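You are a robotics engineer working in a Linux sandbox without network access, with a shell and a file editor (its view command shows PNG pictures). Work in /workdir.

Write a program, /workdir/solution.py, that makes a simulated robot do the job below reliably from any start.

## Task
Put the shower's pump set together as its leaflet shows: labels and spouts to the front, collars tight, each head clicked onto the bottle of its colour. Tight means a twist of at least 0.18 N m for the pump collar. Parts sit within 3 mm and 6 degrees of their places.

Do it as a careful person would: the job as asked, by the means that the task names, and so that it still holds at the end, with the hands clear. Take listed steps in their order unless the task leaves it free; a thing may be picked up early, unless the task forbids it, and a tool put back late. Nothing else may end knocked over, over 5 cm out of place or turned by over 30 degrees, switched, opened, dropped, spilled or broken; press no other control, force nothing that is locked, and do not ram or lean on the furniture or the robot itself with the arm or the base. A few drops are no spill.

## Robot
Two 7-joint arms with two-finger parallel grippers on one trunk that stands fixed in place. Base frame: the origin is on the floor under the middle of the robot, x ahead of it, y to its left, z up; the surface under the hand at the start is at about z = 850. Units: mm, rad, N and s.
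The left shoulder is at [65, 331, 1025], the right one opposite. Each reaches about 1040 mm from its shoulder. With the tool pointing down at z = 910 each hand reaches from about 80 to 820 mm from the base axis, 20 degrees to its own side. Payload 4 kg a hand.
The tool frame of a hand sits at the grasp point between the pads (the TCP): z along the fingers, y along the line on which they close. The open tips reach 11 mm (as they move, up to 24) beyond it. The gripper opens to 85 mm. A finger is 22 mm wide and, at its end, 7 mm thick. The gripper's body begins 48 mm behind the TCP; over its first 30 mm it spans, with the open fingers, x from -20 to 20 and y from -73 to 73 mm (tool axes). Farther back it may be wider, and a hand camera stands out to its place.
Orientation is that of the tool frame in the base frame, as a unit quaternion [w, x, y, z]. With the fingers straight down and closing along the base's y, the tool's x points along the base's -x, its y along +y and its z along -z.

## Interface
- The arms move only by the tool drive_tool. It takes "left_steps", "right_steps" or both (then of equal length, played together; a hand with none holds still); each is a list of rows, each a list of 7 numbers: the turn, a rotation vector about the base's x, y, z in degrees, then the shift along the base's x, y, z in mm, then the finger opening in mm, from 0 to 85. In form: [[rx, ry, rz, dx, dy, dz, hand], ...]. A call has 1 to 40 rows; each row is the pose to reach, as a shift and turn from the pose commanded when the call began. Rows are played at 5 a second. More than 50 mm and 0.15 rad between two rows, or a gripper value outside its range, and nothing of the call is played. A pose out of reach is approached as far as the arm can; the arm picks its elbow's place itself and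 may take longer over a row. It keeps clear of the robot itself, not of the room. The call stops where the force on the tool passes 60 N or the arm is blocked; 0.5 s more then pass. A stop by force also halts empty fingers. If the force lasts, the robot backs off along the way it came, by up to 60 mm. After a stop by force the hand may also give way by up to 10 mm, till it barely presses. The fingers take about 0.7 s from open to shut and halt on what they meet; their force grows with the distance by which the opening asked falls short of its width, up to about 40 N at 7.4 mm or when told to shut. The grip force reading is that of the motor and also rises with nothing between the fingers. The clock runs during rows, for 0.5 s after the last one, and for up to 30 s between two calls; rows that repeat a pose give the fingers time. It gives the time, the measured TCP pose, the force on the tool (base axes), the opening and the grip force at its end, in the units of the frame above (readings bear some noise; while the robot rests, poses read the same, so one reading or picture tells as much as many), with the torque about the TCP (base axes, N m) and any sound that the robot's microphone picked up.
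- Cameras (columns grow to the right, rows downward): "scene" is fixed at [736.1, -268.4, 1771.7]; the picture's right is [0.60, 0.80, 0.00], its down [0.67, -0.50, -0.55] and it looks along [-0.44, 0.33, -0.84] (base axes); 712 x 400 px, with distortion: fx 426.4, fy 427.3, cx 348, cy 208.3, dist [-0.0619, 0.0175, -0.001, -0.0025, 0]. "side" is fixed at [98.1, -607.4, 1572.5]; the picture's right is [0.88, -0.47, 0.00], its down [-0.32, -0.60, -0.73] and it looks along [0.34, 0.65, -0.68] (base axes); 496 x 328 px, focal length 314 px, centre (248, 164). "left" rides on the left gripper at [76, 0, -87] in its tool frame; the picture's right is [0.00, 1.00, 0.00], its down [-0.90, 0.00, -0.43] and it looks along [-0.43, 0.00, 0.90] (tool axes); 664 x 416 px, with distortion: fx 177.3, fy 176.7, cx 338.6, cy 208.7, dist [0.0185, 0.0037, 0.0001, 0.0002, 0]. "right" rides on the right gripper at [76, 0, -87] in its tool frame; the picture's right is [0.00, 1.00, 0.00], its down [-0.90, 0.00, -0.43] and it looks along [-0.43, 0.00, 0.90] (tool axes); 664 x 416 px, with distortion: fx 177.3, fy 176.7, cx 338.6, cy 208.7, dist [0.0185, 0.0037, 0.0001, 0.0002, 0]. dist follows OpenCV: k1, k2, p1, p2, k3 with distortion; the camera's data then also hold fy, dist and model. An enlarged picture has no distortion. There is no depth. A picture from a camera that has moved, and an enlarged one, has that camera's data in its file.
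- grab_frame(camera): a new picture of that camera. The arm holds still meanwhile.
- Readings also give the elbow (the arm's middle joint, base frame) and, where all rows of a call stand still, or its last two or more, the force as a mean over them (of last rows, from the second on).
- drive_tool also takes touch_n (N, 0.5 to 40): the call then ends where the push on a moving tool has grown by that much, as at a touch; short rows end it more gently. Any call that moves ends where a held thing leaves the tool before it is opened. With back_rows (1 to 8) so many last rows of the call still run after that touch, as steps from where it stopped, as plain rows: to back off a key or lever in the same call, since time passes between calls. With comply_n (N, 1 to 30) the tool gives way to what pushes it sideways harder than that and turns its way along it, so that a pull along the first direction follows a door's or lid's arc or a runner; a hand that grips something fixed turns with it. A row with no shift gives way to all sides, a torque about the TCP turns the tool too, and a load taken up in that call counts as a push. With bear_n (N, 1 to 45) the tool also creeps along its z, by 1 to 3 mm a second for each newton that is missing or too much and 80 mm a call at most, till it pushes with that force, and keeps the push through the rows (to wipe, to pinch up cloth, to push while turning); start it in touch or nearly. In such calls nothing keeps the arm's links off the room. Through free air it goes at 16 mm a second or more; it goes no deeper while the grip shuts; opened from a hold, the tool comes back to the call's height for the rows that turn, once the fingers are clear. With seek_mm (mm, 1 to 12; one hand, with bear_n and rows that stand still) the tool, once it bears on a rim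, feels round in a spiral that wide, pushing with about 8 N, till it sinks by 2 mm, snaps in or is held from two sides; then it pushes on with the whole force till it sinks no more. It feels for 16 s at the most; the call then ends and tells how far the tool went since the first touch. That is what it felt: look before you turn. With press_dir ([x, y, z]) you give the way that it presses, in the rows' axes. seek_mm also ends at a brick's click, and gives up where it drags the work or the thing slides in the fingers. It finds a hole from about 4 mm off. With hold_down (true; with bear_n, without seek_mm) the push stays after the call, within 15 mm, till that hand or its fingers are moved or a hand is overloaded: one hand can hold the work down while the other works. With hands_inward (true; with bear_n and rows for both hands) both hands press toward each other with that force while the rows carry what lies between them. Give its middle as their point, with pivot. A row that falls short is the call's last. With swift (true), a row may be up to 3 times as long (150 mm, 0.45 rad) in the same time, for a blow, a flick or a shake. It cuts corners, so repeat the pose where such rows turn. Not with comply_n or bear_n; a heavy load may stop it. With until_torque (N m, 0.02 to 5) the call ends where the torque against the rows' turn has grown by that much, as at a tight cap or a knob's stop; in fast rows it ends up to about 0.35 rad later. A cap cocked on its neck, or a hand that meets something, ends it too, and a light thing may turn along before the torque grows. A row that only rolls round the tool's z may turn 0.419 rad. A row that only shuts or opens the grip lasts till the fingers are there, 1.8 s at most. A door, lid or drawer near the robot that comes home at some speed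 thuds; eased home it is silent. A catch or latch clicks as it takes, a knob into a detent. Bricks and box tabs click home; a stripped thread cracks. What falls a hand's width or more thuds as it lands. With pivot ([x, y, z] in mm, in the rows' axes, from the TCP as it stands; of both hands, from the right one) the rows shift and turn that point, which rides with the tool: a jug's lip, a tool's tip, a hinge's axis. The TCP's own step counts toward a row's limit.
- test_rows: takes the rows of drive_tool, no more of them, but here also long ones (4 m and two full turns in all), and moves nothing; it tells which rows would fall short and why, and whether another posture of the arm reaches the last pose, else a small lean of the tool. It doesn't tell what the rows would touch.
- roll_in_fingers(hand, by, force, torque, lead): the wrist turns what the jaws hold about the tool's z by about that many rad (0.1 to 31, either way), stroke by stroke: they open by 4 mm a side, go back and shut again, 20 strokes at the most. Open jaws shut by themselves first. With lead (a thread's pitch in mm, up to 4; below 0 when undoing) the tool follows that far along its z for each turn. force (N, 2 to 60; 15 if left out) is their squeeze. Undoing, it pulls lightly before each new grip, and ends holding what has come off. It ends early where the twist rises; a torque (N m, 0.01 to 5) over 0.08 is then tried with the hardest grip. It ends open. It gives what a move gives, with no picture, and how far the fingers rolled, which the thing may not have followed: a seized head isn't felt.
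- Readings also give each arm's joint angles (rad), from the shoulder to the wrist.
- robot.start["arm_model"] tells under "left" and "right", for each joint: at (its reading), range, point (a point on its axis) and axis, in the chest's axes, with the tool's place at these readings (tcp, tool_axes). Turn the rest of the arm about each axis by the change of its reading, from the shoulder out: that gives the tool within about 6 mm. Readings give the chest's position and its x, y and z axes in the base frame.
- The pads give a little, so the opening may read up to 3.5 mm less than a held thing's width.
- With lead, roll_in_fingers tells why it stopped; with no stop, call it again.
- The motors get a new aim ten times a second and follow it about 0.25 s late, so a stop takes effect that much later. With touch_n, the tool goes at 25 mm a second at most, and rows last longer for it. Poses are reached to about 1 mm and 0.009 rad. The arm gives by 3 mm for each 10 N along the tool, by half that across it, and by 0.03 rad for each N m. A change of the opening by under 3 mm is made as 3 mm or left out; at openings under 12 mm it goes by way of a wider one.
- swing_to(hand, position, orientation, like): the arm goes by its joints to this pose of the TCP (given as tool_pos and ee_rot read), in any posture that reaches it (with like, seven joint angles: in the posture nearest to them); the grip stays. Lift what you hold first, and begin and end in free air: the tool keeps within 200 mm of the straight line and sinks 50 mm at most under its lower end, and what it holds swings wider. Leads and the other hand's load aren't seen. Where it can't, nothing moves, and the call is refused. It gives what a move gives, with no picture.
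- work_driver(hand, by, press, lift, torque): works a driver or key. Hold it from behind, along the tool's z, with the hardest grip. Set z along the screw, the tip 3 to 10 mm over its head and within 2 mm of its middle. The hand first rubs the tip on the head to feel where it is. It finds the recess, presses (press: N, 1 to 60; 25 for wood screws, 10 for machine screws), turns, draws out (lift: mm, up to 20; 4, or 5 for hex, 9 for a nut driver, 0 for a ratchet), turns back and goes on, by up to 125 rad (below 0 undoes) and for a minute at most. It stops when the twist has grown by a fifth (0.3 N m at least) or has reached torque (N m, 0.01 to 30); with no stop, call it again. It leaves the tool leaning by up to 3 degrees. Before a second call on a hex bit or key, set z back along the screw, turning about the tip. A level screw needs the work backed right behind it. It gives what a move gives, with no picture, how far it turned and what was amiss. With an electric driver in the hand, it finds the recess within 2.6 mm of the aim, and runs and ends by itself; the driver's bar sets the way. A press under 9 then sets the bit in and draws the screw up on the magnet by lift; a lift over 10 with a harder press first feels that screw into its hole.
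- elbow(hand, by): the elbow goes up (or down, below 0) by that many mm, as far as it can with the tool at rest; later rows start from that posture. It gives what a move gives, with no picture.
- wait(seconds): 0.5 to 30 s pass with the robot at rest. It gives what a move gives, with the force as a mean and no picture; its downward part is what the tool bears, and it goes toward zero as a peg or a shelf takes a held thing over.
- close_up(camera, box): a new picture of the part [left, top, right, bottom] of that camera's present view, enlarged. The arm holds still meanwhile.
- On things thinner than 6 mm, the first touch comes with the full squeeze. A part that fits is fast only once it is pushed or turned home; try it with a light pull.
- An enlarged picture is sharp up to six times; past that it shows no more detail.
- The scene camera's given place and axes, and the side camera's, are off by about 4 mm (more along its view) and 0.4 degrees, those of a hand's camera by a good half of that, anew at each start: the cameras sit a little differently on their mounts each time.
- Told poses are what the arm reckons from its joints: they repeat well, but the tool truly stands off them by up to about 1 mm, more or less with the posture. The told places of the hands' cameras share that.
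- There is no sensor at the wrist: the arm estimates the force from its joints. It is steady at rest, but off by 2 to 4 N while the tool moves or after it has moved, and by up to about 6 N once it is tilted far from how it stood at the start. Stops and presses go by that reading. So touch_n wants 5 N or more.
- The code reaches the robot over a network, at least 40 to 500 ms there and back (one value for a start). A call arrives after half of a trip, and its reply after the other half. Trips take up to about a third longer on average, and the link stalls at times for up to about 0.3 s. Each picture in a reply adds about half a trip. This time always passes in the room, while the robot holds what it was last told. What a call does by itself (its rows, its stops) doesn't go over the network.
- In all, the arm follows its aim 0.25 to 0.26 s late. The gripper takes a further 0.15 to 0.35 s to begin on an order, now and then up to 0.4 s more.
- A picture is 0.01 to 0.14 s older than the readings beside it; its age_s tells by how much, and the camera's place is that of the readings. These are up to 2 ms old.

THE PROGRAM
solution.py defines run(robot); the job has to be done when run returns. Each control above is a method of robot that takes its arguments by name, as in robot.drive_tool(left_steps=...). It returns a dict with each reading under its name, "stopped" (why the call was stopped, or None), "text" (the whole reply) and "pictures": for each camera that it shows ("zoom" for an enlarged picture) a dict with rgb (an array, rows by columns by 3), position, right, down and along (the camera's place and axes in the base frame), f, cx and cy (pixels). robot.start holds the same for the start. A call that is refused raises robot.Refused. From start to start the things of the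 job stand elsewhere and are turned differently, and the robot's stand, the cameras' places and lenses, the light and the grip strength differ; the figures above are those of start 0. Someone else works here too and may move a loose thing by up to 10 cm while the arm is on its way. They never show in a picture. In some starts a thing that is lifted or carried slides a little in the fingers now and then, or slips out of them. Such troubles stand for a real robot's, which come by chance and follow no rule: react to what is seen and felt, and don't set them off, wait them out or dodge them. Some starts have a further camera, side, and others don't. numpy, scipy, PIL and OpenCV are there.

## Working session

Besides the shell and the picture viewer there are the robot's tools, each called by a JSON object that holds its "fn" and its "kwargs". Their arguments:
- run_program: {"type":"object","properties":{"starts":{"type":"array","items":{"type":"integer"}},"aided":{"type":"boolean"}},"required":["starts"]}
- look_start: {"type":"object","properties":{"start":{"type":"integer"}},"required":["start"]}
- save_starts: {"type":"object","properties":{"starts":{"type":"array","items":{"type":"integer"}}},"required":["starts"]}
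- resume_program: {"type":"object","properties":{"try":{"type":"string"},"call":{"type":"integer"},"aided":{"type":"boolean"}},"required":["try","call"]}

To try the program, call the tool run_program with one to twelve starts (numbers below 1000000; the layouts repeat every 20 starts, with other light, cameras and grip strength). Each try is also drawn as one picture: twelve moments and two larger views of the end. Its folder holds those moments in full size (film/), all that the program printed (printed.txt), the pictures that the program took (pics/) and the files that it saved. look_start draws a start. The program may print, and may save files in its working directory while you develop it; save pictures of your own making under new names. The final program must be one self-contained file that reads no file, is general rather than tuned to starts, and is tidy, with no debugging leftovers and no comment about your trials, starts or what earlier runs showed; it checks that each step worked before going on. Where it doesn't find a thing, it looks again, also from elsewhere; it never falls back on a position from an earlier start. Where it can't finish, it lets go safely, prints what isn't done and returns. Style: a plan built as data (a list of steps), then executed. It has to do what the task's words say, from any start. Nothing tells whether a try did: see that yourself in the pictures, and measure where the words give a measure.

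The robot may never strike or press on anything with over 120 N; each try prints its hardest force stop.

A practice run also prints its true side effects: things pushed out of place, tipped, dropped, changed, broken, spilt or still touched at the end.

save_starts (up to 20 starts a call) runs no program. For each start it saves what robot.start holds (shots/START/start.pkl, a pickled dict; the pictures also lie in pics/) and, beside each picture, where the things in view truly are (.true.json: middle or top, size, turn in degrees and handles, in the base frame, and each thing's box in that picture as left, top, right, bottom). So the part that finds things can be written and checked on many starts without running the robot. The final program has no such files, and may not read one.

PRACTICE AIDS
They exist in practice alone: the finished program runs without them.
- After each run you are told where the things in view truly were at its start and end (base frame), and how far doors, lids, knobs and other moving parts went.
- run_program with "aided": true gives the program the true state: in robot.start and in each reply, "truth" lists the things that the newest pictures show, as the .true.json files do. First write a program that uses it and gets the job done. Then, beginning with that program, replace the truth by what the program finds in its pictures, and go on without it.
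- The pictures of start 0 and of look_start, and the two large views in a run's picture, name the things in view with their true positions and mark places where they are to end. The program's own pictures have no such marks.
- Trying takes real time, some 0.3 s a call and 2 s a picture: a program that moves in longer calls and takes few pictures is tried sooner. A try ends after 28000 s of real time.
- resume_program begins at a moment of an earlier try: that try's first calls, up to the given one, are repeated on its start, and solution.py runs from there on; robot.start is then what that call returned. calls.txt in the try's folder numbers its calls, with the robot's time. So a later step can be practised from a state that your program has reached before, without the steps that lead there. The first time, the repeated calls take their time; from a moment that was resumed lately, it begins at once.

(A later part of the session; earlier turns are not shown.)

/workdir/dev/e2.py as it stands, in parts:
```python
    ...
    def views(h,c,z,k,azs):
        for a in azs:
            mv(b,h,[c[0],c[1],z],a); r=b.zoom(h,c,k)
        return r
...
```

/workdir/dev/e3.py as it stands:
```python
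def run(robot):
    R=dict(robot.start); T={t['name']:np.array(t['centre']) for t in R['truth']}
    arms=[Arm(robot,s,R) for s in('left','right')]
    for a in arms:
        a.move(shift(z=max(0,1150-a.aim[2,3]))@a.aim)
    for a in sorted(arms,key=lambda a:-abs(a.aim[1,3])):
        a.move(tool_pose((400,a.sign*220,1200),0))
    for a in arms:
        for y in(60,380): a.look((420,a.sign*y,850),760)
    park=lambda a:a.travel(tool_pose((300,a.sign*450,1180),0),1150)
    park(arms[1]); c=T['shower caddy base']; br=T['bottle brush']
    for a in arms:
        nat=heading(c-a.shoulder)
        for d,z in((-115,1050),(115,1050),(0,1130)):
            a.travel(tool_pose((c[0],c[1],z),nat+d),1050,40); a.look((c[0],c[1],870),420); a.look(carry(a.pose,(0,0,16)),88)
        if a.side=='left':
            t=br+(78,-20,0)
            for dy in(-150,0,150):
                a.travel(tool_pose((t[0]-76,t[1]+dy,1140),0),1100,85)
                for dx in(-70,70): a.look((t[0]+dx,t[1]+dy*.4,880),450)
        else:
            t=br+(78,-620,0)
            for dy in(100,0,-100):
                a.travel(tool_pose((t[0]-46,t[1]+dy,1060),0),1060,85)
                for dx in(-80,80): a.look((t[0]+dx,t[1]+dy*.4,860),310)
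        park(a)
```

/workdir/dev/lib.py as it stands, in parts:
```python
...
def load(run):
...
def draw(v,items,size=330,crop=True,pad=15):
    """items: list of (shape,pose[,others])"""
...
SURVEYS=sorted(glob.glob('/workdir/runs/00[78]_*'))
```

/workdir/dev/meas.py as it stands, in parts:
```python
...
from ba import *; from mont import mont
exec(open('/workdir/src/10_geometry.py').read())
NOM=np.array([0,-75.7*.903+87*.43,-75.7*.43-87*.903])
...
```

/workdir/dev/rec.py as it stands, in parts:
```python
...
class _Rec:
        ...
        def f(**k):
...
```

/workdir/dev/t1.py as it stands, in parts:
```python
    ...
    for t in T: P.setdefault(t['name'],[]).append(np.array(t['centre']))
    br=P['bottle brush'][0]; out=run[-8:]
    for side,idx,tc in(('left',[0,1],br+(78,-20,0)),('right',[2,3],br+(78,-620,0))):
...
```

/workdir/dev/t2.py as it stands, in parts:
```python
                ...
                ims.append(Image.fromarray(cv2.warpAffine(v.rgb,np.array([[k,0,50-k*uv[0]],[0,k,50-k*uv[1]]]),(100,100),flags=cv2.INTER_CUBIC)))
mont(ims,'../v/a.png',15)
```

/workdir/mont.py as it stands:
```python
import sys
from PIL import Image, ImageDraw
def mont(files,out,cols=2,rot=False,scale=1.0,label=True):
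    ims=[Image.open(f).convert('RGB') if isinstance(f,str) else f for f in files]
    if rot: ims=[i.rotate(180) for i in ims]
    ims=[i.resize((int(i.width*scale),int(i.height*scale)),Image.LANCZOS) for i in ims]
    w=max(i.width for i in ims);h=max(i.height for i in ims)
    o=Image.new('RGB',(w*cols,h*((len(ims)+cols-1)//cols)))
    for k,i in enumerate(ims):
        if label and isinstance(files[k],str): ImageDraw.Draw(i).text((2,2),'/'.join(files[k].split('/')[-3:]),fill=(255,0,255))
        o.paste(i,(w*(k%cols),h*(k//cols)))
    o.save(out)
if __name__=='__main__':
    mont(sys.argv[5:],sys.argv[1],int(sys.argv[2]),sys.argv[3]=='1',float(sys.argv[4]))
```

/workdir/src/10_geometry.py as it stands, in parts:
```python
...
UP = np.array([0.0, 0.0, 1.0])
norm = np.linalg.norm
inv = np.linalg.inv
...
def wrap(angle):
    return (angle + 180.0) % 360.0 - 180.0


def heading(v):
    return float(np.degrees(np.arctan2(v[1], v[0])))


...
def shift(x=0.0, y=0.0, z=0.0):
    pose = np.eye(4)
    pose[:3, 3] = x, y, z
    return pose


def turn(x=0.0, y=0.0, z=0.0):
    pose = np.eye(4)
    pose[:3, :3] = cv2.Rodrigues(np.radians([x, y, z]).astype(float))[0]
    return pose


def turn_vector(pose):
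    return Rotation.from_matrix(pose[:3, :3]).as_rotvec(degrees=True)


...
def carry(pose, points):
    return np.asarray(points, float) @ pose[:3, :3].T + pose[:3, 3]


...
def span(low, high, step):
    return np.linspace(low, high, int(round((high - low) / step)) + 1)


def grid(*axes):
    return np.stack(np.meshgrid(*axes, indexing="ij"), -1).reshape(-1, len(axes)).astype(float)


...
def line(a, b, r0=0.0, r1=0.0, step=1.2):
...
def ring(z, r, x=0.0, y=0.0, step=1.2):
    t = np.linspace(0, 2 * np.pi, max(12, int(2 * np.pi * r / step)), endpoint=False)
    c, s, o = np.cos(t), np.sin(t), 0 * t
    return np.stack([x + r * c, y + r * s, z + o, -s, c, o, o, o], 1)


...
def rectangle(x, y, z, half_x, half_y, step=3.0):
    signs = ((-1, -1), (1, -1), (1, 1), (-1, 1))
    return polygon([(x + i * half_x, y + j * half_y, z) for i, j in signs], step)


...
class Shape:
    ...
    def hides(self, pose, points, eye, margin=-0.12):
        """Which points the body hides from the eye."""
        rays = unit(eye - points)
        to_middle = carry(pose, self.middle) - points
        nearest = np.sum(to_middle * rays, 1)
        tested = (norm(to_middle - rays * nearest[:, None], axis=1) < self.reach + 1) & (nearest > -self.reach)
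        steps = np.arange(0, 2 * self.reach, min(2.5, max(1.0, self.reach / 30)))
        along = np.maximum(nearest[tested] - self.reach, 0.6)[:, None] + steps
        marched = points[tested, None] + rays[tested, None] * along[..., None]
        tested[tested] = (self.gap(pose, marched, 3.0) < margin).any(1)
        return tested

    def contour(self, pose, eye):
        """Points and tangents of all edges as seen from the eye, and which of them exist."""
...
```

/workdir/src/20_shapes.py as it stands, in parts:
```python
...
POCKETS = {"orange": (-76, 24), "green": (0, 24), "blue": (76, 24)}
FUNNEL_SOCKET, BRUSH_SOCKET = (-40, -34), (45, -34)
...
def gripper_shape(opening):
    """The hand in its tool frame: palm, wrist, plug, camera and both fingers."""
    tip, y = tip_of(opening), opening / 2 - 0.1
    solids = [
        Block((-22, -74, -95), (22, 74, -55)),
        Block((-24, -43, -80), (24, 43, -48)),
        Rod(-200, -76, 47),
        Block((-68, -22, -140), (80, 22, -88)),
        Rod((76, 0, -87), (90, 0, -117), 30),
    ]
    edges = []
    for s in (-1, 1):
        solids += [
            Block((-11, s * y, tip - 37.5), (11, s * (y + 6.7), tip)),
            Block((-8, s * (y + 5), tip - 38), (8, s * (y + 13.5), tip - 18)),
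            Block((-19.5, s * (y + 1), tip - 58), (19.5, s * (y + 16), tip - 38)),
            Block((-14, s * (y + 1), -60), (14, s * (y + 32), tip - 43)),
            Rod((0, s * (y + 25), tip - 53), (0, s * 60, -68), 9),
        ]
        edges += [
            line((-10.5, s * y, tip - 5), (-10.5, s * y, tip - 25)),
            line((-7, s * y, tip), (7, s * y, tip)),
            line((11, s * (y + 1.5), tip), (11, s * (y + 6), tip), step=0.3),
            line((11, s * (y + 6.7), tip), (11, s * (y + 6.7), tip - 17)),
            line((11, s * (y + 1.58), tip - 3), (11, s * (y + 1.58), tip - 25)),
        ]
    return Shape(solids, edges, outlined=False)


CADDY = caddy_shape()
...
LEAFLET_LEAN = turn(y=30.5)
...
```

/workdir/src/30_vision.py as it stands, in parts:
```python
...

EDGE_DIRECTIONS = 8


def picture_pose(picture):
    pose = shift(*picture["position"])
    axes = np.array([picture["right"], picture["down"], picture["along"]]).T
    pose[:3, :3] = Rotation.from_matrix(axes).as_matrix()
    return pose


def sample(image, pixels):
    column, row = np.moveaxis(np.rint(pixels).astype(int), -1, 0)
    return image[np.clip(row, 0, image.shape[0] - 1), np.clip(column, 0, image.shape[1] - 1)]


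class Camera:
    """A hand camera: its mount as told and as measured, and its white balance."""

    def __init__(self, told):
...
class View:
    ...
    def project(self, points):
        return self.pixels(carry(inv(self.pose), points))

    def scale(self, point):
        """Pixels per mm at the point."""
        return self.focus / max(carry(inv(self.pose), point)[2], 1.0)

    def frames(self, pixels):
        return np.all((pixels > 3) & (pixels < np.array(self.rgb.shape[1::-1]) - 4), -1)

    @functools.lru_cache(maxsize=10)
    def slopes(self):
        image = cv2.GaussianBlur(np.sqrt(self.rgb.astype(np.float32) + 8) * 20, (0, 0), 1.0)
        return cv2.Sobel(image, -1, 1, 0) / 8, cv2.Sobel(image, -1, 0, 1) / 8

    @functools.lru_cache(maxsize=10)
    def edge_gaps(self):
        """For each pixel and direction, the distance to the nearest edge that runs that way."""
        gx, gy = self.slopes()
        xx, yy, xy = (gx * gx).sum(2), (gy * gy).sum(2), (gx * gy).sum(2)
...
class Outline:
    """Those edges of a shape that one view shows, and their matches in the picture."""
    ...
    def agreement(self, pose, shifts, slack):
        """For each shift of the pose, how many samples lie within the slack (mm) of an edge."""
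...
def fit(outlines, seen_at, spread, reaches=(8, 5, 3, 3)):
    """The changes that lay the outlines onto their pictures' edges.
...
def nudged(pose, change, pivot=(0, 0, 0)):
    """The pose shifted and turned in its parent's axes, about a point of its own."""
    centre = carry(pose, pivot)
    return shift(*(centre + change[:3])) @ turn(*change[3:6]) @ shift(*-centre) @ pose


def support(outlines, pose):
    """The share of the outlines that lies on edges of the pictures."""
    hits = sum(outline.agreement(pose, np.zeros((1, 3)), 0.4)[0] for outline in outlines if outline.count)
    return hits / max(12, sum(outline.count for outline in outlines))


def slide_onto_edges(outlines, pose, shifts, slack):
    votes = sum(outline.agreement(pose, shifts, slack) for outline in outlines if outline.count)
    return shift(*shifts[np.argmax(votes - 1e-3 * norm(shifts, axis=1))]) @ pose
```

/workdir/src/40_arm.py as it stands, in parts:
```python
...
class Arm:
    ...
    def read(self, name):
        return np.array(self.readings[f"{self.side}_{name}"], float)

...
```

View /workdir/v/a.png

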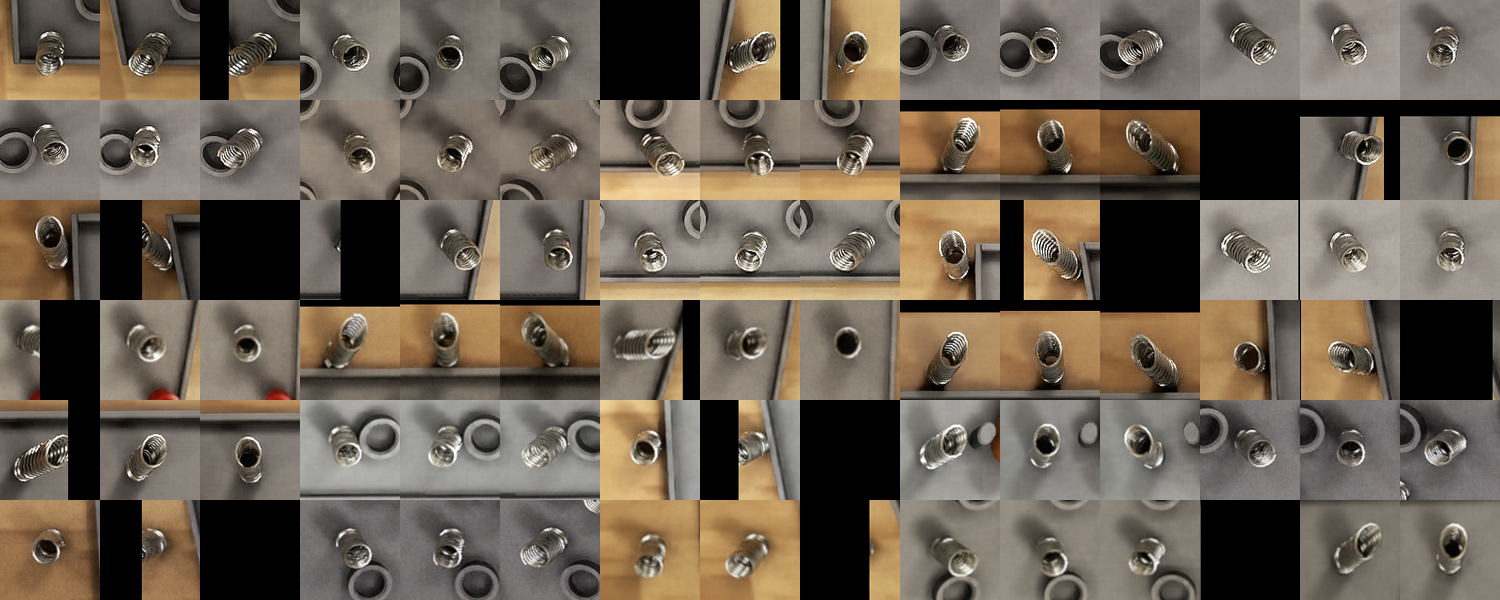

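```bash
cd /workdir && python - <<'E'
s=open('src/30_vision.py').read()
s=s.replace('''EDGE_DIRECTIONS = 8
''','''EDGE_DIRECTIONS = 8
TRAY_GREY = 120.0

# Ranges of hue, saturation and value, once the trays' grey is balanced to TRAY_GREY.
TINTS = {
    "orange": ((12, 36), (0.68, 1), (0.42, 9)),
    "amber": ((22, 48), (0.57, 1), (0.56, 9)),
    "green": ((85, 160), (0.28, 1), (0.12, 9)),
    "blue": ((195, 245), (0.38, 1), (0.15, 9)),
    "yellow": ((35, 60), (0.68, 1), (0.2, 9)),
    "red": ((-20, 14), (0.48, 1), (0.15, 9)),
    "purple": ((255, 310), (0.35, 1), (0.1, 9)),
    "white": ((-40, 320), (0, 0.22), (0.56, 9)),
    "paper": ((-40, 320), (0, 0.3), (0.3, 9)),
    "grey": ((-40, 320), (0, 0.36), (0.2, 9)),
    "black": ((-40, 320), (0, 0.5), (0, 0.29)),
}
''')
s=s.replace('''    @functools.lru_cache(maxsize=10)
    def slopes(self):''','''    def tint(self, name):
        """For each pixel, how much it looks like that colour, or like coiled wire."""
        colours = cv2.GaussianBlur(self.rgb * self.camera.gains, (0, 0), 0.6)
        if name == "wire":
            grey = np.log(colours.mean(2) + 40)
            ridges = cv2.morphologyEx(grey, cv2.MORPH_TOPHAT, cv2.getStructuringElement(cv2.MORPH_ELLIPSE, (5, 5)))
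            return np.clip(4 * cv2.GaussianBlur(np.clip((ridges - 0.05) / 0.06, 0, 1), (0, 0), 2.0), 0, 1)
        hsv = cv2.cvtColor(colours / 255, cv2.COLOR_RGB2HSV)
        hsv[..., 0] = (hsv[..., 0] + 40) % 360 - 40
        low, high = np.array(TINTS[name], float).T
        return cv2.inRange(hsv, low, high) / np.float32(255)

    @functools.lru_cache(maxsize=10)
    def slopes(self):''')
s+='''def tint_peaks(views, marks, rests, low, high, step, count):
    """The poses over a rectangle at which the marks fall best on their tints in all views.

    A mark is a tint, a weight and points; a rest is a pose over the base frame's origin.
    """
    pad = int(max(norm(points, axis=1).max() for _, _, points in marks) / step) + 2
    columns, rows = (int((b - a) / step) + 1 for a, b in zip(low, high))
    cells = grid(np.arange(-pad, columns + pad), np.arange(-pad, rows + pad), [0]) * step + (*low, 0)
    tints = {tint: [view.tint(tint) for view in views] for tint, _, _ in marks}

    @functools.lru_cache(maxsize=None)
    def layer(tint, height):
        total, seen = 0.0, 0.3
        for view, mask in zip(views, tints[tint]):
            pixels = view.project(cells + UP * height)
            shown = view.frames(pixels)
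            total, seen = total + shown * sample(mask, pixels), seen + shown
        return np.float32(total / seen).reshape(columns + 2 * pad, rows + 2 * pad)

    scores = np.zeros((len(rests), columns, rows), np.float32)
    for score, rest in zip(scores, rests):
        for tint, weight, points in marks:
            for i, j, k in np.rint(carry(rest, points) / step).astype(int) + (pad, pad, 0):
                score += weight / len(points) * layer(tint, k * step)[i : i + columns, j : j + rows]
    best, peaks, clear = scores.max(0), [], int(10 / step) + 1
    for _ in range(count):
        i, j = np.unravel_index(best.argmax(), best.shape)
        peaks.append((best[i, j], shift(low[0] + i * step, low[1] + j * step) @ rests[scores[:, i, j].argmax()]))
        best[max(0, i - clear) : i + clear + 1, max(0, j - clear) : j + clear + 1] = -9
    return peaks


'''
open('src/30_vision.py','w').write(s)
E
cat > dev/t3.py <<'E'
from lib import *
def disc(z,r,x=0,y=0,step=5): return ring(z,r,x,y,step)[:,:3]
def box(x,y,z,hx,hy,step=15): return rectangle(x,y,z,hx,hy,step)[:,:3]
CM=[('black',.6,np.vstack([box(0,0,16,113,53,20),grid(span(-100,100,20),[-48,-18],[16])])),('black',.4,np.vstack([box(x,y,16,8,8) for x,y in POCKETS.values()])),('black',-.6,np.vstack([box(x,y,41.7,30,30) for x,y in POCKETS.values()]+[disc(40,7.5,*FUNNEL_SOCKET),disc(44,9,*BRUSH_SOCKET)])),('black',-.5,box(0,0,8,132,72,20))]
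TM=[('grey',1,np.vstack([box(0,0,5,115,120),box(0,0,5,70,70)])),('grey',-1,box(0,0,0,135,140))]
LM=[('paper',1,grid([0],span(-200,200,20),[8,16])),('paper',-.5,grid([0],span(-200,200,20),[-12])),('paper',-.5,grid([0],[-224,224],[8,16,24]))]
for run in SURVEYS:
    V,cams,T=load(run); P={t['name']:t for t in T}; t0=time.time(); br=np.array(P['bottle brush']['centre'])
    s,c=tint_peaks(V[:4],CM,[shift(z=850)@turn(z=a) for a in range(0,360,5)],(250,-300),(650,300),4,1)[0]
    tc=P['shower caddy base']; o=f"{run[-8:]} caddy {s:.2f} {c[:2,3]-tc['centre'][:2]} {wrap(heading(c[:,0])-tc.get('turn',tc.get('yaw',0))):.0f}"
    for lo,hi,ref in(((250,0),(600,550),(78,-20,0)),((250,-550),(600,0),(78,-620,0))):
        s,c=tint_peaks(V[:4],TM,[shift(z=850)@turn(z=a) for a in range(-21,22,3)],lo,hi,4,1)[0]; o+=f' | tray {s:.2f} {(c[:3,3]-br-ref)[:2]} {heading(c[:,0]):.0f}'
    s,c=tint_peaks(V[:4],LM,[shift(z=850)@turn(z=a)@LEAFLET_LEAN for a in range(-12,13,3)],(450,-300),(750,300),4,1)[0]; o+=f' | leaf {s:.2f} {(c[:3,3]-br)[:2]} {heading(c[:,0]):.0f}'
    print(o,round(time.time()-t0,1))
print(tc)
E
cd dev && python t3.py
```

```text
7_start1 caddy 0.64 [-4.  4.] 0 | tray 0.71 [0. 4.] 0 | tray 0.75 [-4.  2.] 0 | leaf 0.62 [ 286. -352.] 3 0.6
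7_start2 caddy 0.60 [ 2. -4.] 3 | tray 0.60 [-6.  1.] 3 | tray 0.67 [-2. -1.] 0 | leaf 0.84 [ 248. -319.] 0 0.5
_start10 caddy 0.64 [  2. -10.] 2 | tray 0.74 [2. 0.] 0 | tray 0.79 [-2. -6.] 0 | leaf 0.90 [ 244. -320.] 0 0.5
_start11 caddy 0.69 [1. 1.] -2 | tray 0.64 [2. 6.] 0 | tray 0.80 [14.  0.] 0 | leaf 0.75 [ 244. -338.] 0 0.5
_start12 caddy 0.68 [-3. -4.] 0 | tray 0.46 [-40.   1.] 0 | tray 0.67 [ 4. -9.] 0 | leaf 0.67 [ 250. -323.] -3 0.5
_start13 caddy 0.68 [ 1. -1.] 2 | tray 0.68 [0. 2.] 0 | tray 0.67 [4. 0.] 0 | leaf 0.88 [ 246. -314.] 0 0.5
8_start4 caddy 0.71 [-2.  1.] 0 | tray 0.71 [-2.  4.] 0 | tray 0.79 [-2.  2.] 0 | leaf 0.87 [ 236. -348.] 0 0.5
8_start6 caddy 0.66 [2. 0.] 1 | tray 0.60 [ 2. -4.] 0 | tray 0.46 [6. 2.] 0 | leaf 0.90 [ 244. -320.] 0 0.5
8_start7 caddy 0.73 [3. 2.] -1 | tray 0.62 [-4.  0.] 0 | tray 0.74 [  0. -10.] 3 | leaf 0.71 [ 246. -316.] 0 0.5
8_start9 caddy 0.73 [-3.  3.] 2 | tray 0.70 [ 0. -2.] 0 | tray 0.73 [  8. -28.] 3 | leaf 0.75 [ 246. -322.] 0 0.5
{'name': 'shower caddy base', 'centre': [381.0, -3.0, 872.0], 'size': [240.0, 120.0, 44.0], 'yaw': 78.0, 'tilt': 0, 'foot_top_z': [850.0, 894.0]}
```

```bash
cd /workdir && cat >> src/30_vision.py <<'E'
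def balance(camera, views, points):
    """Sets the camera's white balance by the trays, which are most of what is grey at these points."""
    pixels = [view.project(points) for view in views]
    colours = np.vstack([sample(view.rgb, p[view.frames(p)]) for view, p in zip(views, pixels)]) + 1.0
    saturation = 1 - colours.min(1) / colours.max(1)
    grey = saturation < np.mean(np.percentile(saturation, (15, 70)))
    camera.gains = np.float32(TRAY_GREY / np.median(colours[grey], 0))


def align(views, shape, pose, slide, spread, others=(), reaches=(6, 4, 3)):
    """Slides a shape onto the edges in the views, by up to slide (mm across, mm up), and fits it there."""
    step = max(0.5, slide[0] / 6)
    across = span(-slide[0], slide[0], step)
    shifts = grid(across, across, span(-slide[1], slide[1], 1.25))
    outlines = [Outline(view, shape, pose, others) for view in views]
    pose = slide_onto_edges(outlines, pose, shifts, step)
    eyes = [inv(view.pose) for view in views]
    change = fit(outlines, lambda c: eyes @ nudged(pose, c, shape.middle), spread, reaches)
    pose = nudged(pose, change, shape.middle)
    return pose, support(outlines, pose)


def calibrate(camera, finger_views, views, shape, pose):
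    """Measures the camera's mount by the fingers and by a level shape seen from several sides."""
    camera.mount = camera.told
    fingers = [Outline(view, view.hand, view.tool) for view in finger_views]
    shifts = grid(span(-7, 7, 0.7), span(-7, 7, 0.7), span(-9, 9, 1.0))
    votes = sum(f.agreement(f.view.tool, shifts @ f.view.tool[:3, :3].T, 0.4) for f in fingers)
    camera.mount = mount = shift(*-shifts[votes.argmax()]) @ camera.told
    for slide in (12, 4):
        pose, _ = align(views, shape, pose, (slide, 0), (3, 3, 3, 0, 0, 3), reaches=(10, 7, 5))
    outlines = [Outline(view, shape, pose) for view in views]

    def seen_at(change):
        eye, place = inv(nudged(mount, change[:6])), nudged(pose, change[6:])
        return [eye] * len(fingers) + [eye @ inv(view.tool) @ place for view in views]

    change = fit(fingers + outlines, seen_at, (2, 2, 2, 0.3, 0.3, 0.3, 2, 2, 2, 0, 0, 1), (6, 5, 4, 3, 3))
    camera.mount, pose = nudged(mount, change[:6]), nudged(pose, change[6:])
    return pose, support(outlines, pose), np.mean([support([f], f.view.tool) for f in fingers])


E
cat > dev/t3.py <<'E'
from lib import *
def disc(z,r,x=0,y=0,step=5): return ring(z,r,x,y,step)[:,:3]
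def box(x,y,z,hx,hy,step=15): return rectangle(x,y,z,hx,hy,step)[:,:3]
CM=[('black',.6,np.vstack([box(0,0,16,113,53,20),grid(span(-100,100,20),[-48,-18],[16])])),('black',.4,np.vstack([box(x,y,16,8,8) for x,y in POCKETS.values()])),('black',-.6,np.vstack([box(x,y,41.7,30,30) for x,y in POCKETS.values()]+[disc(40,7.5,*FUNNEL_SOCKET),disc(44,9,*BRUSH_SOCKET)])),('black',-.5,box(0,0,8,132,72,20))]
TM=[('grey',1,np.vstack([box(0,0,5,115,120),box(0,0,5,70,70)])),('grey',-1,box(0,0,0,135,140))]
LM=[('paper',1,grid([0],span(-200,200,20),[8,16])),('paper',-.5,grid([0],span(-200,200,20),[-12])),('paper',-.5,grid([0],[-224,224],[8,16,24]))]
TINTS['grey']=((-40,320),(0,.28),(.15,9))
CAL={};ims=[]
for run in SURVEYS:
    V,cams,T=load(run); P={t['name']:t for t in T}; t0=time.time(); br=np.array(P['bottle brush']['centre'])
    for h,vs in(('left',V[:2]),('right',V[2:4])): balance(cams[h],vs,grid(span(260,500,10),span(-550,550,10),[850]))
    s,c=tint_peaks(V[:4],CM,[shift(z=850)@turn(z=a) for a in range(0,360,5)],(250,-300),(650,300),4,1)[0]
    tc=P['shower caddy base']
    for h,vs,lo in(('left',V[4:10],V[0]),('right',V[16:22],V[2])):
        p,s1,s2=calibrate(cams[h],vs[1::2],vs[::2]+[lo],CADDY,c); print(run[-8:],h[0],120/cams[h].gains,'caddy',p[:3,3]-[*tc['centre'][:2],850],round(wrap(heading(p[:,0])-tc['yaw']),2),'sup %.2f %.2f'%(s1,s2),'mount',cams[h].mount[:3,3],turn_vector(cams[h].mount@inv(cams[h].told)),vs[1].opening)
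        ims.append(draw(vs[1],[(vs[1].hand,vs[1].tool)],crop=False))
    CAL[run]={h:(cams[h].mount,cams[h].gains) for h in cams}
pickle.dump(CAL,open('cal8.pkl','wb')); print(time.time()-t0)
mont(ims[:6],'../v/a.png',2)
E
rm -f v/*.png; cd dev && python t3.py
```

```text
7_start1 l [110.  96.  84.] caddy [-4.  4.  0.] 0.0 sup 0.00 0.00 mount [ 83.1   6.4 -79. ] [-0.  0. -0.] 40.0
7_start1 r [108. 103.  96.] caddy [-4.  4.  0.] 0.0 sup 0.00 0.00 mount [ 82.6   7.6 -77.9] [-0. -0.  0.] 40.3
7_start2 l [120. 111. 105.] caddy [2. 0. 0.] 3.0 sup 0.00 0.00 mount [ 82.6    7.85 -79.2 ] [-0.  0. -0.] 39.8
7_start2 r [133.  125.  119.5] caddy [2. 0. 0.] 3.0 sup 0.00 0.00 mount [ 82.3    6.53 -77.9 ] [0. 0. 0.] 41.0
_start10 l [117. 107.  96.] caddy [  2. -10.   0.] 2.0 sup 0.00 0.00 mount [ 83.7    7.07 -78.6 ] [-0. -0. -0.] 39.6
_start10 r [118. 108.  97.] caddy [  2. -10.   0.] 2.0 sup 0.00 0.00 mount [ 82.37   6.88 -78.15] [ 0.  0. -0.] 40.3
_start11 l [104. 100.  95.] caddy [1. 1. 0.] -2.0 sup 0.00 0.00 mount [ 83.32   6.02 -79.55] [-0. -0. -0.] 40.0
_start11 r [110. 104.  98.] caddy [1. 1. 0.] -2.0 sup 0.00 0.00 mount [ 82.2   7.6 -78. ] [-0.  0. -0.] 40.0
_start12 l [145. 135. 127.] caddy [-3. -4.  0.] 0.0 sup 0.00 0.00 mount [ 83.3   7.8 -79.1] [0. 0. 0.] 40.0
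_start12 r [144. 137. 129.] caddy [-3. -4.  0.] 0.0 sup 0.00 0.00 mount [ 82.4    6.87 -77.9 ] [ 0. -0. -0.] 40.0
_start13 l [103.  94.  85.] caddy [ 1. -1.  0.] 2.0 sup 0.00 0.00 mount [ 83.2   6.2 -79.4] [0. 0. 0.] 39.6
_start13 r [117. 109.  98.] caddy [ 1. -1.  0.] 2.0 sup 0.00 0.00 mount [ 82.8   7.4 -78. ] [-0.  0.  0.] 40.3
8_start4 l [108.  99.  87.] caddy [-2.  1.  0.] 0.0 sup 0.00 0.00 mount [ 82.4   6.2 -79.3] [-0. -0. -0.] 39.6
8_start4 r [115. 108. 102.] caddy [-2.  1.  0.] 0.0 sup 0.00 0.00 mount [ 82.8   7.2 -77.9] [ 0.  0. -0.] 40.0
8_start6 l [126.  124.  116.5] caddy [2. 0. 0.] 1.0 sup 0.00 0.00 mount [ 82.5    7.85 -79.2 ] [-0.  0.  0.] 40.3
8_start6 r [156. 156. 151.] caddy [2. 0. 0.] 1.0 sup 0.00 0.00 mount [ 82.6   6.6 -78.2] [ 0. -0. -0.] 40.3
8_start7 l [91. 86. 85.] caddy [3. 2. 0.] -1.0 sup 0.00 0.00 mount [ 82.7   6.2 -78.9] [-0.  0.  0.] 40.4
8_start7 r [103.  99.  99.] caddy [3. 2. 0.] -1.0 sup 0.00 0.00 mount [ 82.6   7.4 -77.8] [-0. -0.  0.] 40.4
8_start9 l [111. 107.  97.] caddy [1. 3. 0.] 2.0 sup 0.00 0.00 mount [ 82.6   8.  -79.1] [-0.  0. -0.] 40.5
8_start9 r [114. 108.  99.] caddy [1. 3. 0.] 2.0 sup 0.00 0.00 mount [ 82.73   6.6  -78.45] [ 0.  0. -0.] 40.5
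3.9723587036132812
```

```bash
cd /workdir/dev && python - <<'E'
from lib import *
V,cams,T=load(SURVEYS[0]); v=V[5]
o=Outline(v,v.hand,v.tool); print(o.count, v.edge_gaps().min(), v.edge_gaps().shape, v.rgb.shape,v.focus,v.centre); print(v.pose, cams['left'].told)
p,t,s=v.hand.contour(v.tool,v.eye); print(s.sum(), v.project(p)[::20])
E
```

```text
0 0.0 (415, 664, 8) (415, 664, 3) 955.4 [326.8  24.7]
[[  -0.43    0.82    0.39  301.52]
 [   0.9     0.39    0.19   39.08]
 [   0.      0.43   -0.9  1137.92]
 [   0.      0.      0.      1.  ]] [[  0.    -0.9   -0.43  76.1 ]
 [  1.     0.     0.    -0.6 ]
 [ -0.    -0.43   0.9  -88.  ]
 [  0.     0.     0.     1.  ]]
148 [[185.09 266.46]
 [186.32 187.  ]
 [138.95 110.58]
 [158.68 145.26]
 [482.2  304.31]
 [476.71 140.3 ]
 [537.52 132.53]
 [511.83 179.08]]
```

```bash
cd /workdir && python - <<'E'
s=open('src/10_geometry.py').read()
s=s.replace('''        marched = points[tested, None]''','''        along = np.minimum(along, norm(eye - points[tested], axis=1)[:, None] - 25)
        marched = points[tested, None]''')
open('src/10_geometry.py','w').write(s)
E
rm -f v/*.png; cd dev && python t3.py
```

```text
7_start1 l [110.  96.  84.] caddy [-0.37  0.5  -2.99] -0.08 sup 0.94 0.92 mount [ 75.93  -0.53 -85.84] [-0.13  0.01  0.01] 40.0
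7_start1 r [108. 103.  96.] caddy [-0.46  1.11 -2.67] 0.13 sup 0.93 0.92 mount [ 76.18  -0.02 -83.79] [-0.08  0.12 -0.12] 40.3
7_start2 l [120. 111. 105.] caddy [-0.73  0.41  0.62] -0.14 sup 0.92 0.76 mount [ 74.71  -2.4  -80.03] [0.08 0.19 0.24] 39.8
7_start2 r [133.  125.  119.5] caddy [-0.06 -0.63 -1.92] -0.49 sup 0.93 0.87 mount [ 72.68   3.06 -81.7 ] [ 0.01 -0.24  0.7 ] 41.0
_start10 l [117. 107.  96.] caddy [-1.23 -1.04 -2.3 ] 0.42 sup 0.92 0.92 mount [ 74.67  -1.66 -81.07] [ 0.02  0.09 -0.15] 39.6
_start10 r [118. 108.  97.] caddy [-0.94 -0.44 -3.36] 0.44 sup 0.92 0.92 mount [ 74.4   -1.49 -80.77] [0.34 0.03 0.  ] 40.3
_start11 l [104. 100.  95.] caddy [ 0.58 -0.9  -2.64] -0.49 sup 0.91 0.91 mount [ 76.55  -0.4  -83.88] [-0.12 -0.23  0.17] 40.0
_start11 r [110. 104.  98.] caddy [ 0.16  0.18 -2.88] -0.25 sup 0.93 0.91 mount [ 73.95  -0.96 -81.75] [0.18 0.   0.12] 40.0
_start12 l [145. 135. 127.] caddy [-1.01  0.49 -2.77] -0.05 sup 0.93 0.92 mount [ 72.56   1.56 -79.09] [-0.03  0.2  -0.04] 40.0
_start12 r [144. 137. 129.] caddy [-0.58  0.64 -2.45] -0.01 sup 0.93 0.92 mount [ 75.33  -0.97 -87.51] [-0.12  0.24 -0.2 ] 40.0
_start13 l [103.  94.  85.] caddy [-0.56 -0.12 -3.34] -0.09 sup 0.92 0.92 mount [ 73.95  -0.37 -83.31] [-0.06  0.19  0.1 ] 39.6
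_start13 r [117. 109.  98.] caddy [-0.55 -0.14 -3.58] 0.0 sup 0.91 0.92 mount [ 73.66   0.29 -85.64] [-0.35 -0.11 -0.11] 40.3
8_start4 l [108.  99.  87.] caddy [ 0.11 -0.54 -3.47] -0.25 sup 0.90 0.93 mount [ 76.77  -3.94 -88.51] [-0.17  0.06 -0.03] 39.6
8_start4 r [115. 108. 102.] caddy [-0.1  -0.26 -2.8 ] -0.35 sup 0.94 0.91 mount [ 79.     1.55 -86.9 ] [ 0.13 -0.12  0.22] 40.0
8_start6 l [126.  124.  116.5] caddy [ 0.42 -0.01 -3.08] -0.39 sup 0.93 0.92 mount [ 75.42   0.94 -83.73] [-0.    0.17  0.28] 40.3
8_start6 r [156. 156. 151.] caddy [-0.03  0.96 -3.71] -0.12 sup 0.91 0.92 mount [ 75.16  -0.02 -85.1 ] [-0.24 -0.01 -0.05] 40.3
8_start7 l [91. 86. 85.] caddy [ 0.02  0.76 -2.94] 0.33 sup 0.93 0.92 mount [ 74.56  -1.37 -85.3 ] [ 0.05  0.09 -0.15] 40.4
8_start7 r [103.  99.  99.] caddy [ 0.06  0.44 -2.81] 0.33 sup 0.93 0.93 mount [ 74.06  -0.01 -79.35] [-0.08 -0.2  -0.08] 40.4
8_start9 l [111. 107.  97.] caddy [ 0.68  0.53 -3.1 ] -0.06 sup 0.93 0.92 mount [ 77.12   0.93 -88.22] [-0.17 -0.19 -0.13] 40.5
8_start9 r [114. 108.  99.] caddy [ 0.05 -0.27 -2.66] -0.15 sup 0.91 0.92 mount [ 77.65   0.04 -80.57] [ 0.02 -0.15 -0.05] 40.5
5.963819980621338
```

View /workdir/v/a.png

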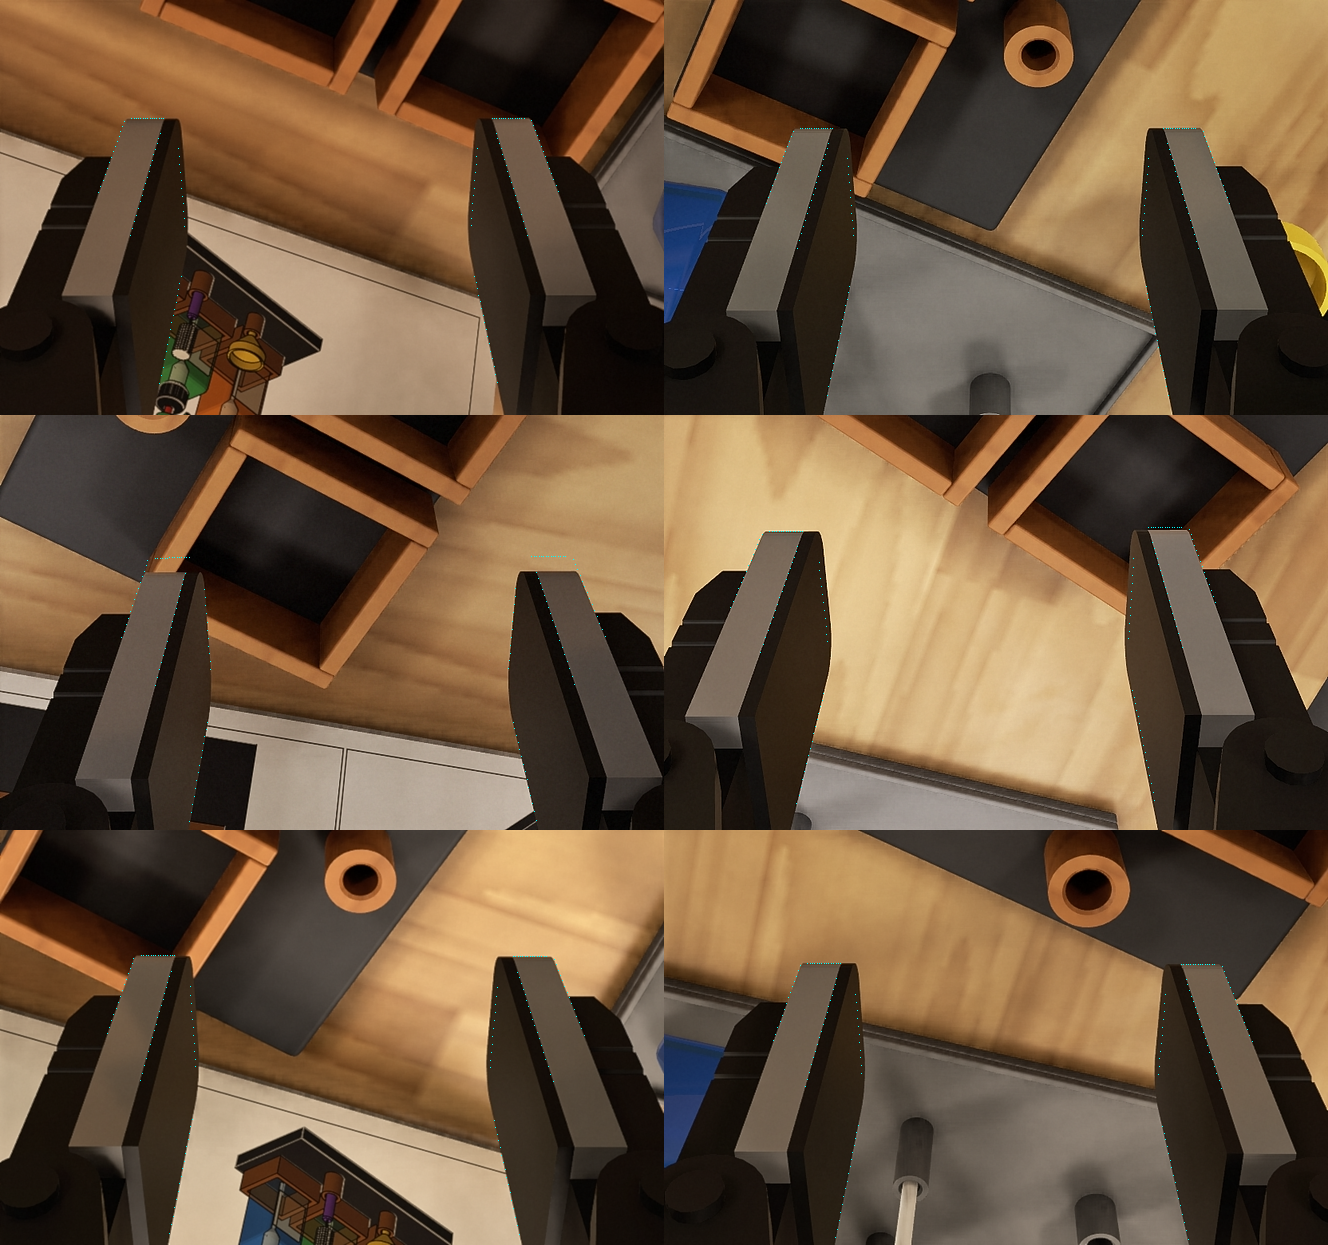

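```bash
cd /workdir && python - <<'E'
s=open('src/20_shapes.py').read()
s=s.replace('''            line((-7, s * y, tip), (7, s * y, tip)),
            line((11, s * (y + 1.5), tip), (11, s * (y + 6), tip), step=0.3),
            line((11, s * (y + 6.7), tip), (11, s * (y + 6.7), tip - 17)),
            line((11, s * (y + 1.58), tip - 3), (11, s * (y + 1.58), tip - 25)),''','''            line((11, s * (y + 1.5), tip - 2.95), (11, s * (y + 6), tip - 2.95), step=0.25),
            line((11, s * (y + 6.7), tip - 3), (11, s * (y + 6.7), tip - 20)),
            line((11, s * (y + 1.58), tip - 4), (11, s * (y + 1.58), tip - 28)),''')
s=s.replace("line((-10.5, s * y, tip - 5), (-10.5, s * y, tip - 25))","line((-10.5, s * y, tip - 8), (-10.5, s * y, tip - 28))")
open('src/20_shapes.py','w').write(s)
s=open('src/30_vision.py').read()
s=s.replace("grid(span(-7, 7, 0.7), span(-7, 7, 0.7), span(-9, 9, 1.0))","grid(span(-8.4, 8.4, 0.7), span(-8.4, 8.4, 0.7), span(-14, 14, 1.0))")
s=s.replace('"grey": ((-40, 320), (0, 0.36), (0.2, 9))','"grey": ((-40, 320), (0, 0.28), (0.15, 9))')
open('src/30_vision.py','w').write(s)
E
rm -f v/*.png; cd dev && python t3.py | cut -c1-11,28-; python - <<'E'
from lib import *
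from ba import load as oldload
ims=[]
for r in ('0','8','14'):
    L=oldload('/workdir/runs/006_start'+r)
    ims+=[Image.fromarray(L[i]['rgb']) for i in (45,47,50)]
mont(ims,'../v/a.png',3,scale=.8)
E
```

```text
7_start1 l  caddy [-0.37  0.51 -0.04] -0.08 sup 0.94 0.98 mount [ 75.93  -0.52 -88.79] [-0.13  0.01  0.01] 40.0
7_start1 r  caddy [-0.46  1.1   0.26] 0.13 sup 0.93 0.98 mount [ 76.17  -0.02 -86.72] [-0.08  0.12 -0.12] 40.3
7_start2 l  caddy [-0.73  0.41  0.3 ] -0.14 sup 0.92 0.96 mount [ 74.73  -2.39 -79.71] [0.08 0.19 0.23] 39.8
7_start2 r .5] caddy [-0.06 -0.64  1.04] -0.49 sup 0.93 0.94 mount [ 72.68   3.06 -84.65] [ 0.01 -0.24  0.7 ] 41.0
_start10 l  caddy [-1.23 -1.04  0.64] 0.41 sup 0.92 0.99 mount [ 74.66  -1.66 -84.01] [ 0.02  0.09 -0.15] 39.6
_start10 r  caddy [-0.93 -0.45 -0.43] 0.44 sup 0.92 0.99 mount [ 74.39  -1.5  -83.7 ] [0.34 0.03 0.  ] 40.3
_start11 l  caddy [ 0.58 -0.9   0.32] -0.48 sup 0.91 0.98 mount [ 76.55  -0.41 -86.84] [-0.12 -0.23  0.16] 40.0
_start11 r  caddy [0.16 0.18 0.04] -0.25 sup 0.93 0.98 mount [ 73.91  -0.96 -84.68] [0.18 0.01 0.12] 40.0
_start12 l  caddy [-1.02  0.49  0.17] -0.05 sup 0.93 0.99 mount [ 72.55   1.56 -82.03] [-0.03  0.2  -0.04] 40.0
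_start12 r  caddy [-0.58  0.63  0.47] -0.01 sup 0.93 0.98 mount [ 75.31  -0.96 -90.43] [-0.12  0.24 -0.2 ] 40.0
_start13 l  caddy [-0.55 -0.13 -0.43] -0.09 sup 0.92 0.98 mount [ 73.93  -0.37 -86.24] [-0.06  0.2   0.1 ] 39.6
_start13 r  caddy [-0.56 -0.14 -0.63] 0.01 sup 0.91 0.97 mount [ 73.66   0.29 -88.59] [-0.35 -0.11 -0.12] 40.3
8_start4 l  caddy [ 0.11 -0.54 -0.52] -0.25 sup 0.90 0.98 mount [ 76.77  -3.95 -91.46] [-0.17  0.06 -0.03] 39.6
8_start4 r  caddy [-0.1  -0.26  0.13] -0.35 sup 0.94 0.98 mount [ 78.98   1.55 -89.83] [ 0.13 -0.12  0.22] 40.0
8_start6 l .5] caddy [ 0.43 -0.02 -0.17] -0.39 sup 0.93 0.98 mount [ 75.4    0.94 -86.66] [-0.    0.17  0.28] 40.3
8_start6 r  caddy [-0.02  0.96 -0.78] -0.14 sup 0.91 0.98 mount [ 75.15  -0.01 -88.04] [-0.24 -0.01 -0.04] 40.3
8_start7 l ddy [ 0.01  0.75 -0.  ] 0.33 sup 0.93 0.98 mount [ 74.55  -1.37 -88.24] [ 0.05  0.09 -0.15] 40.4
8_start7 r  caddy [0.05 0.43 0.13] 0.34 sup 0.93 0.98 mount [ 74.05  -0.02 -82.29] [-0.08 -0.2  -0.08] 40.4
8_start9 l  caddy [ 0.68  0.53 -0.15] -0.07 sup 0.93 0.98 mount [ 77.11   0.94 -91.17] [-0.17 -0.19 -0.12] 40.5
8_start9 r  caddy [ 0.04 -0.27  0.28] -0.15 sup 0.91 0.98 mount [ 77.65   0.04 -83.52] [ 0.02 -0.15 -0.05] 40.5
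6.374998331
```

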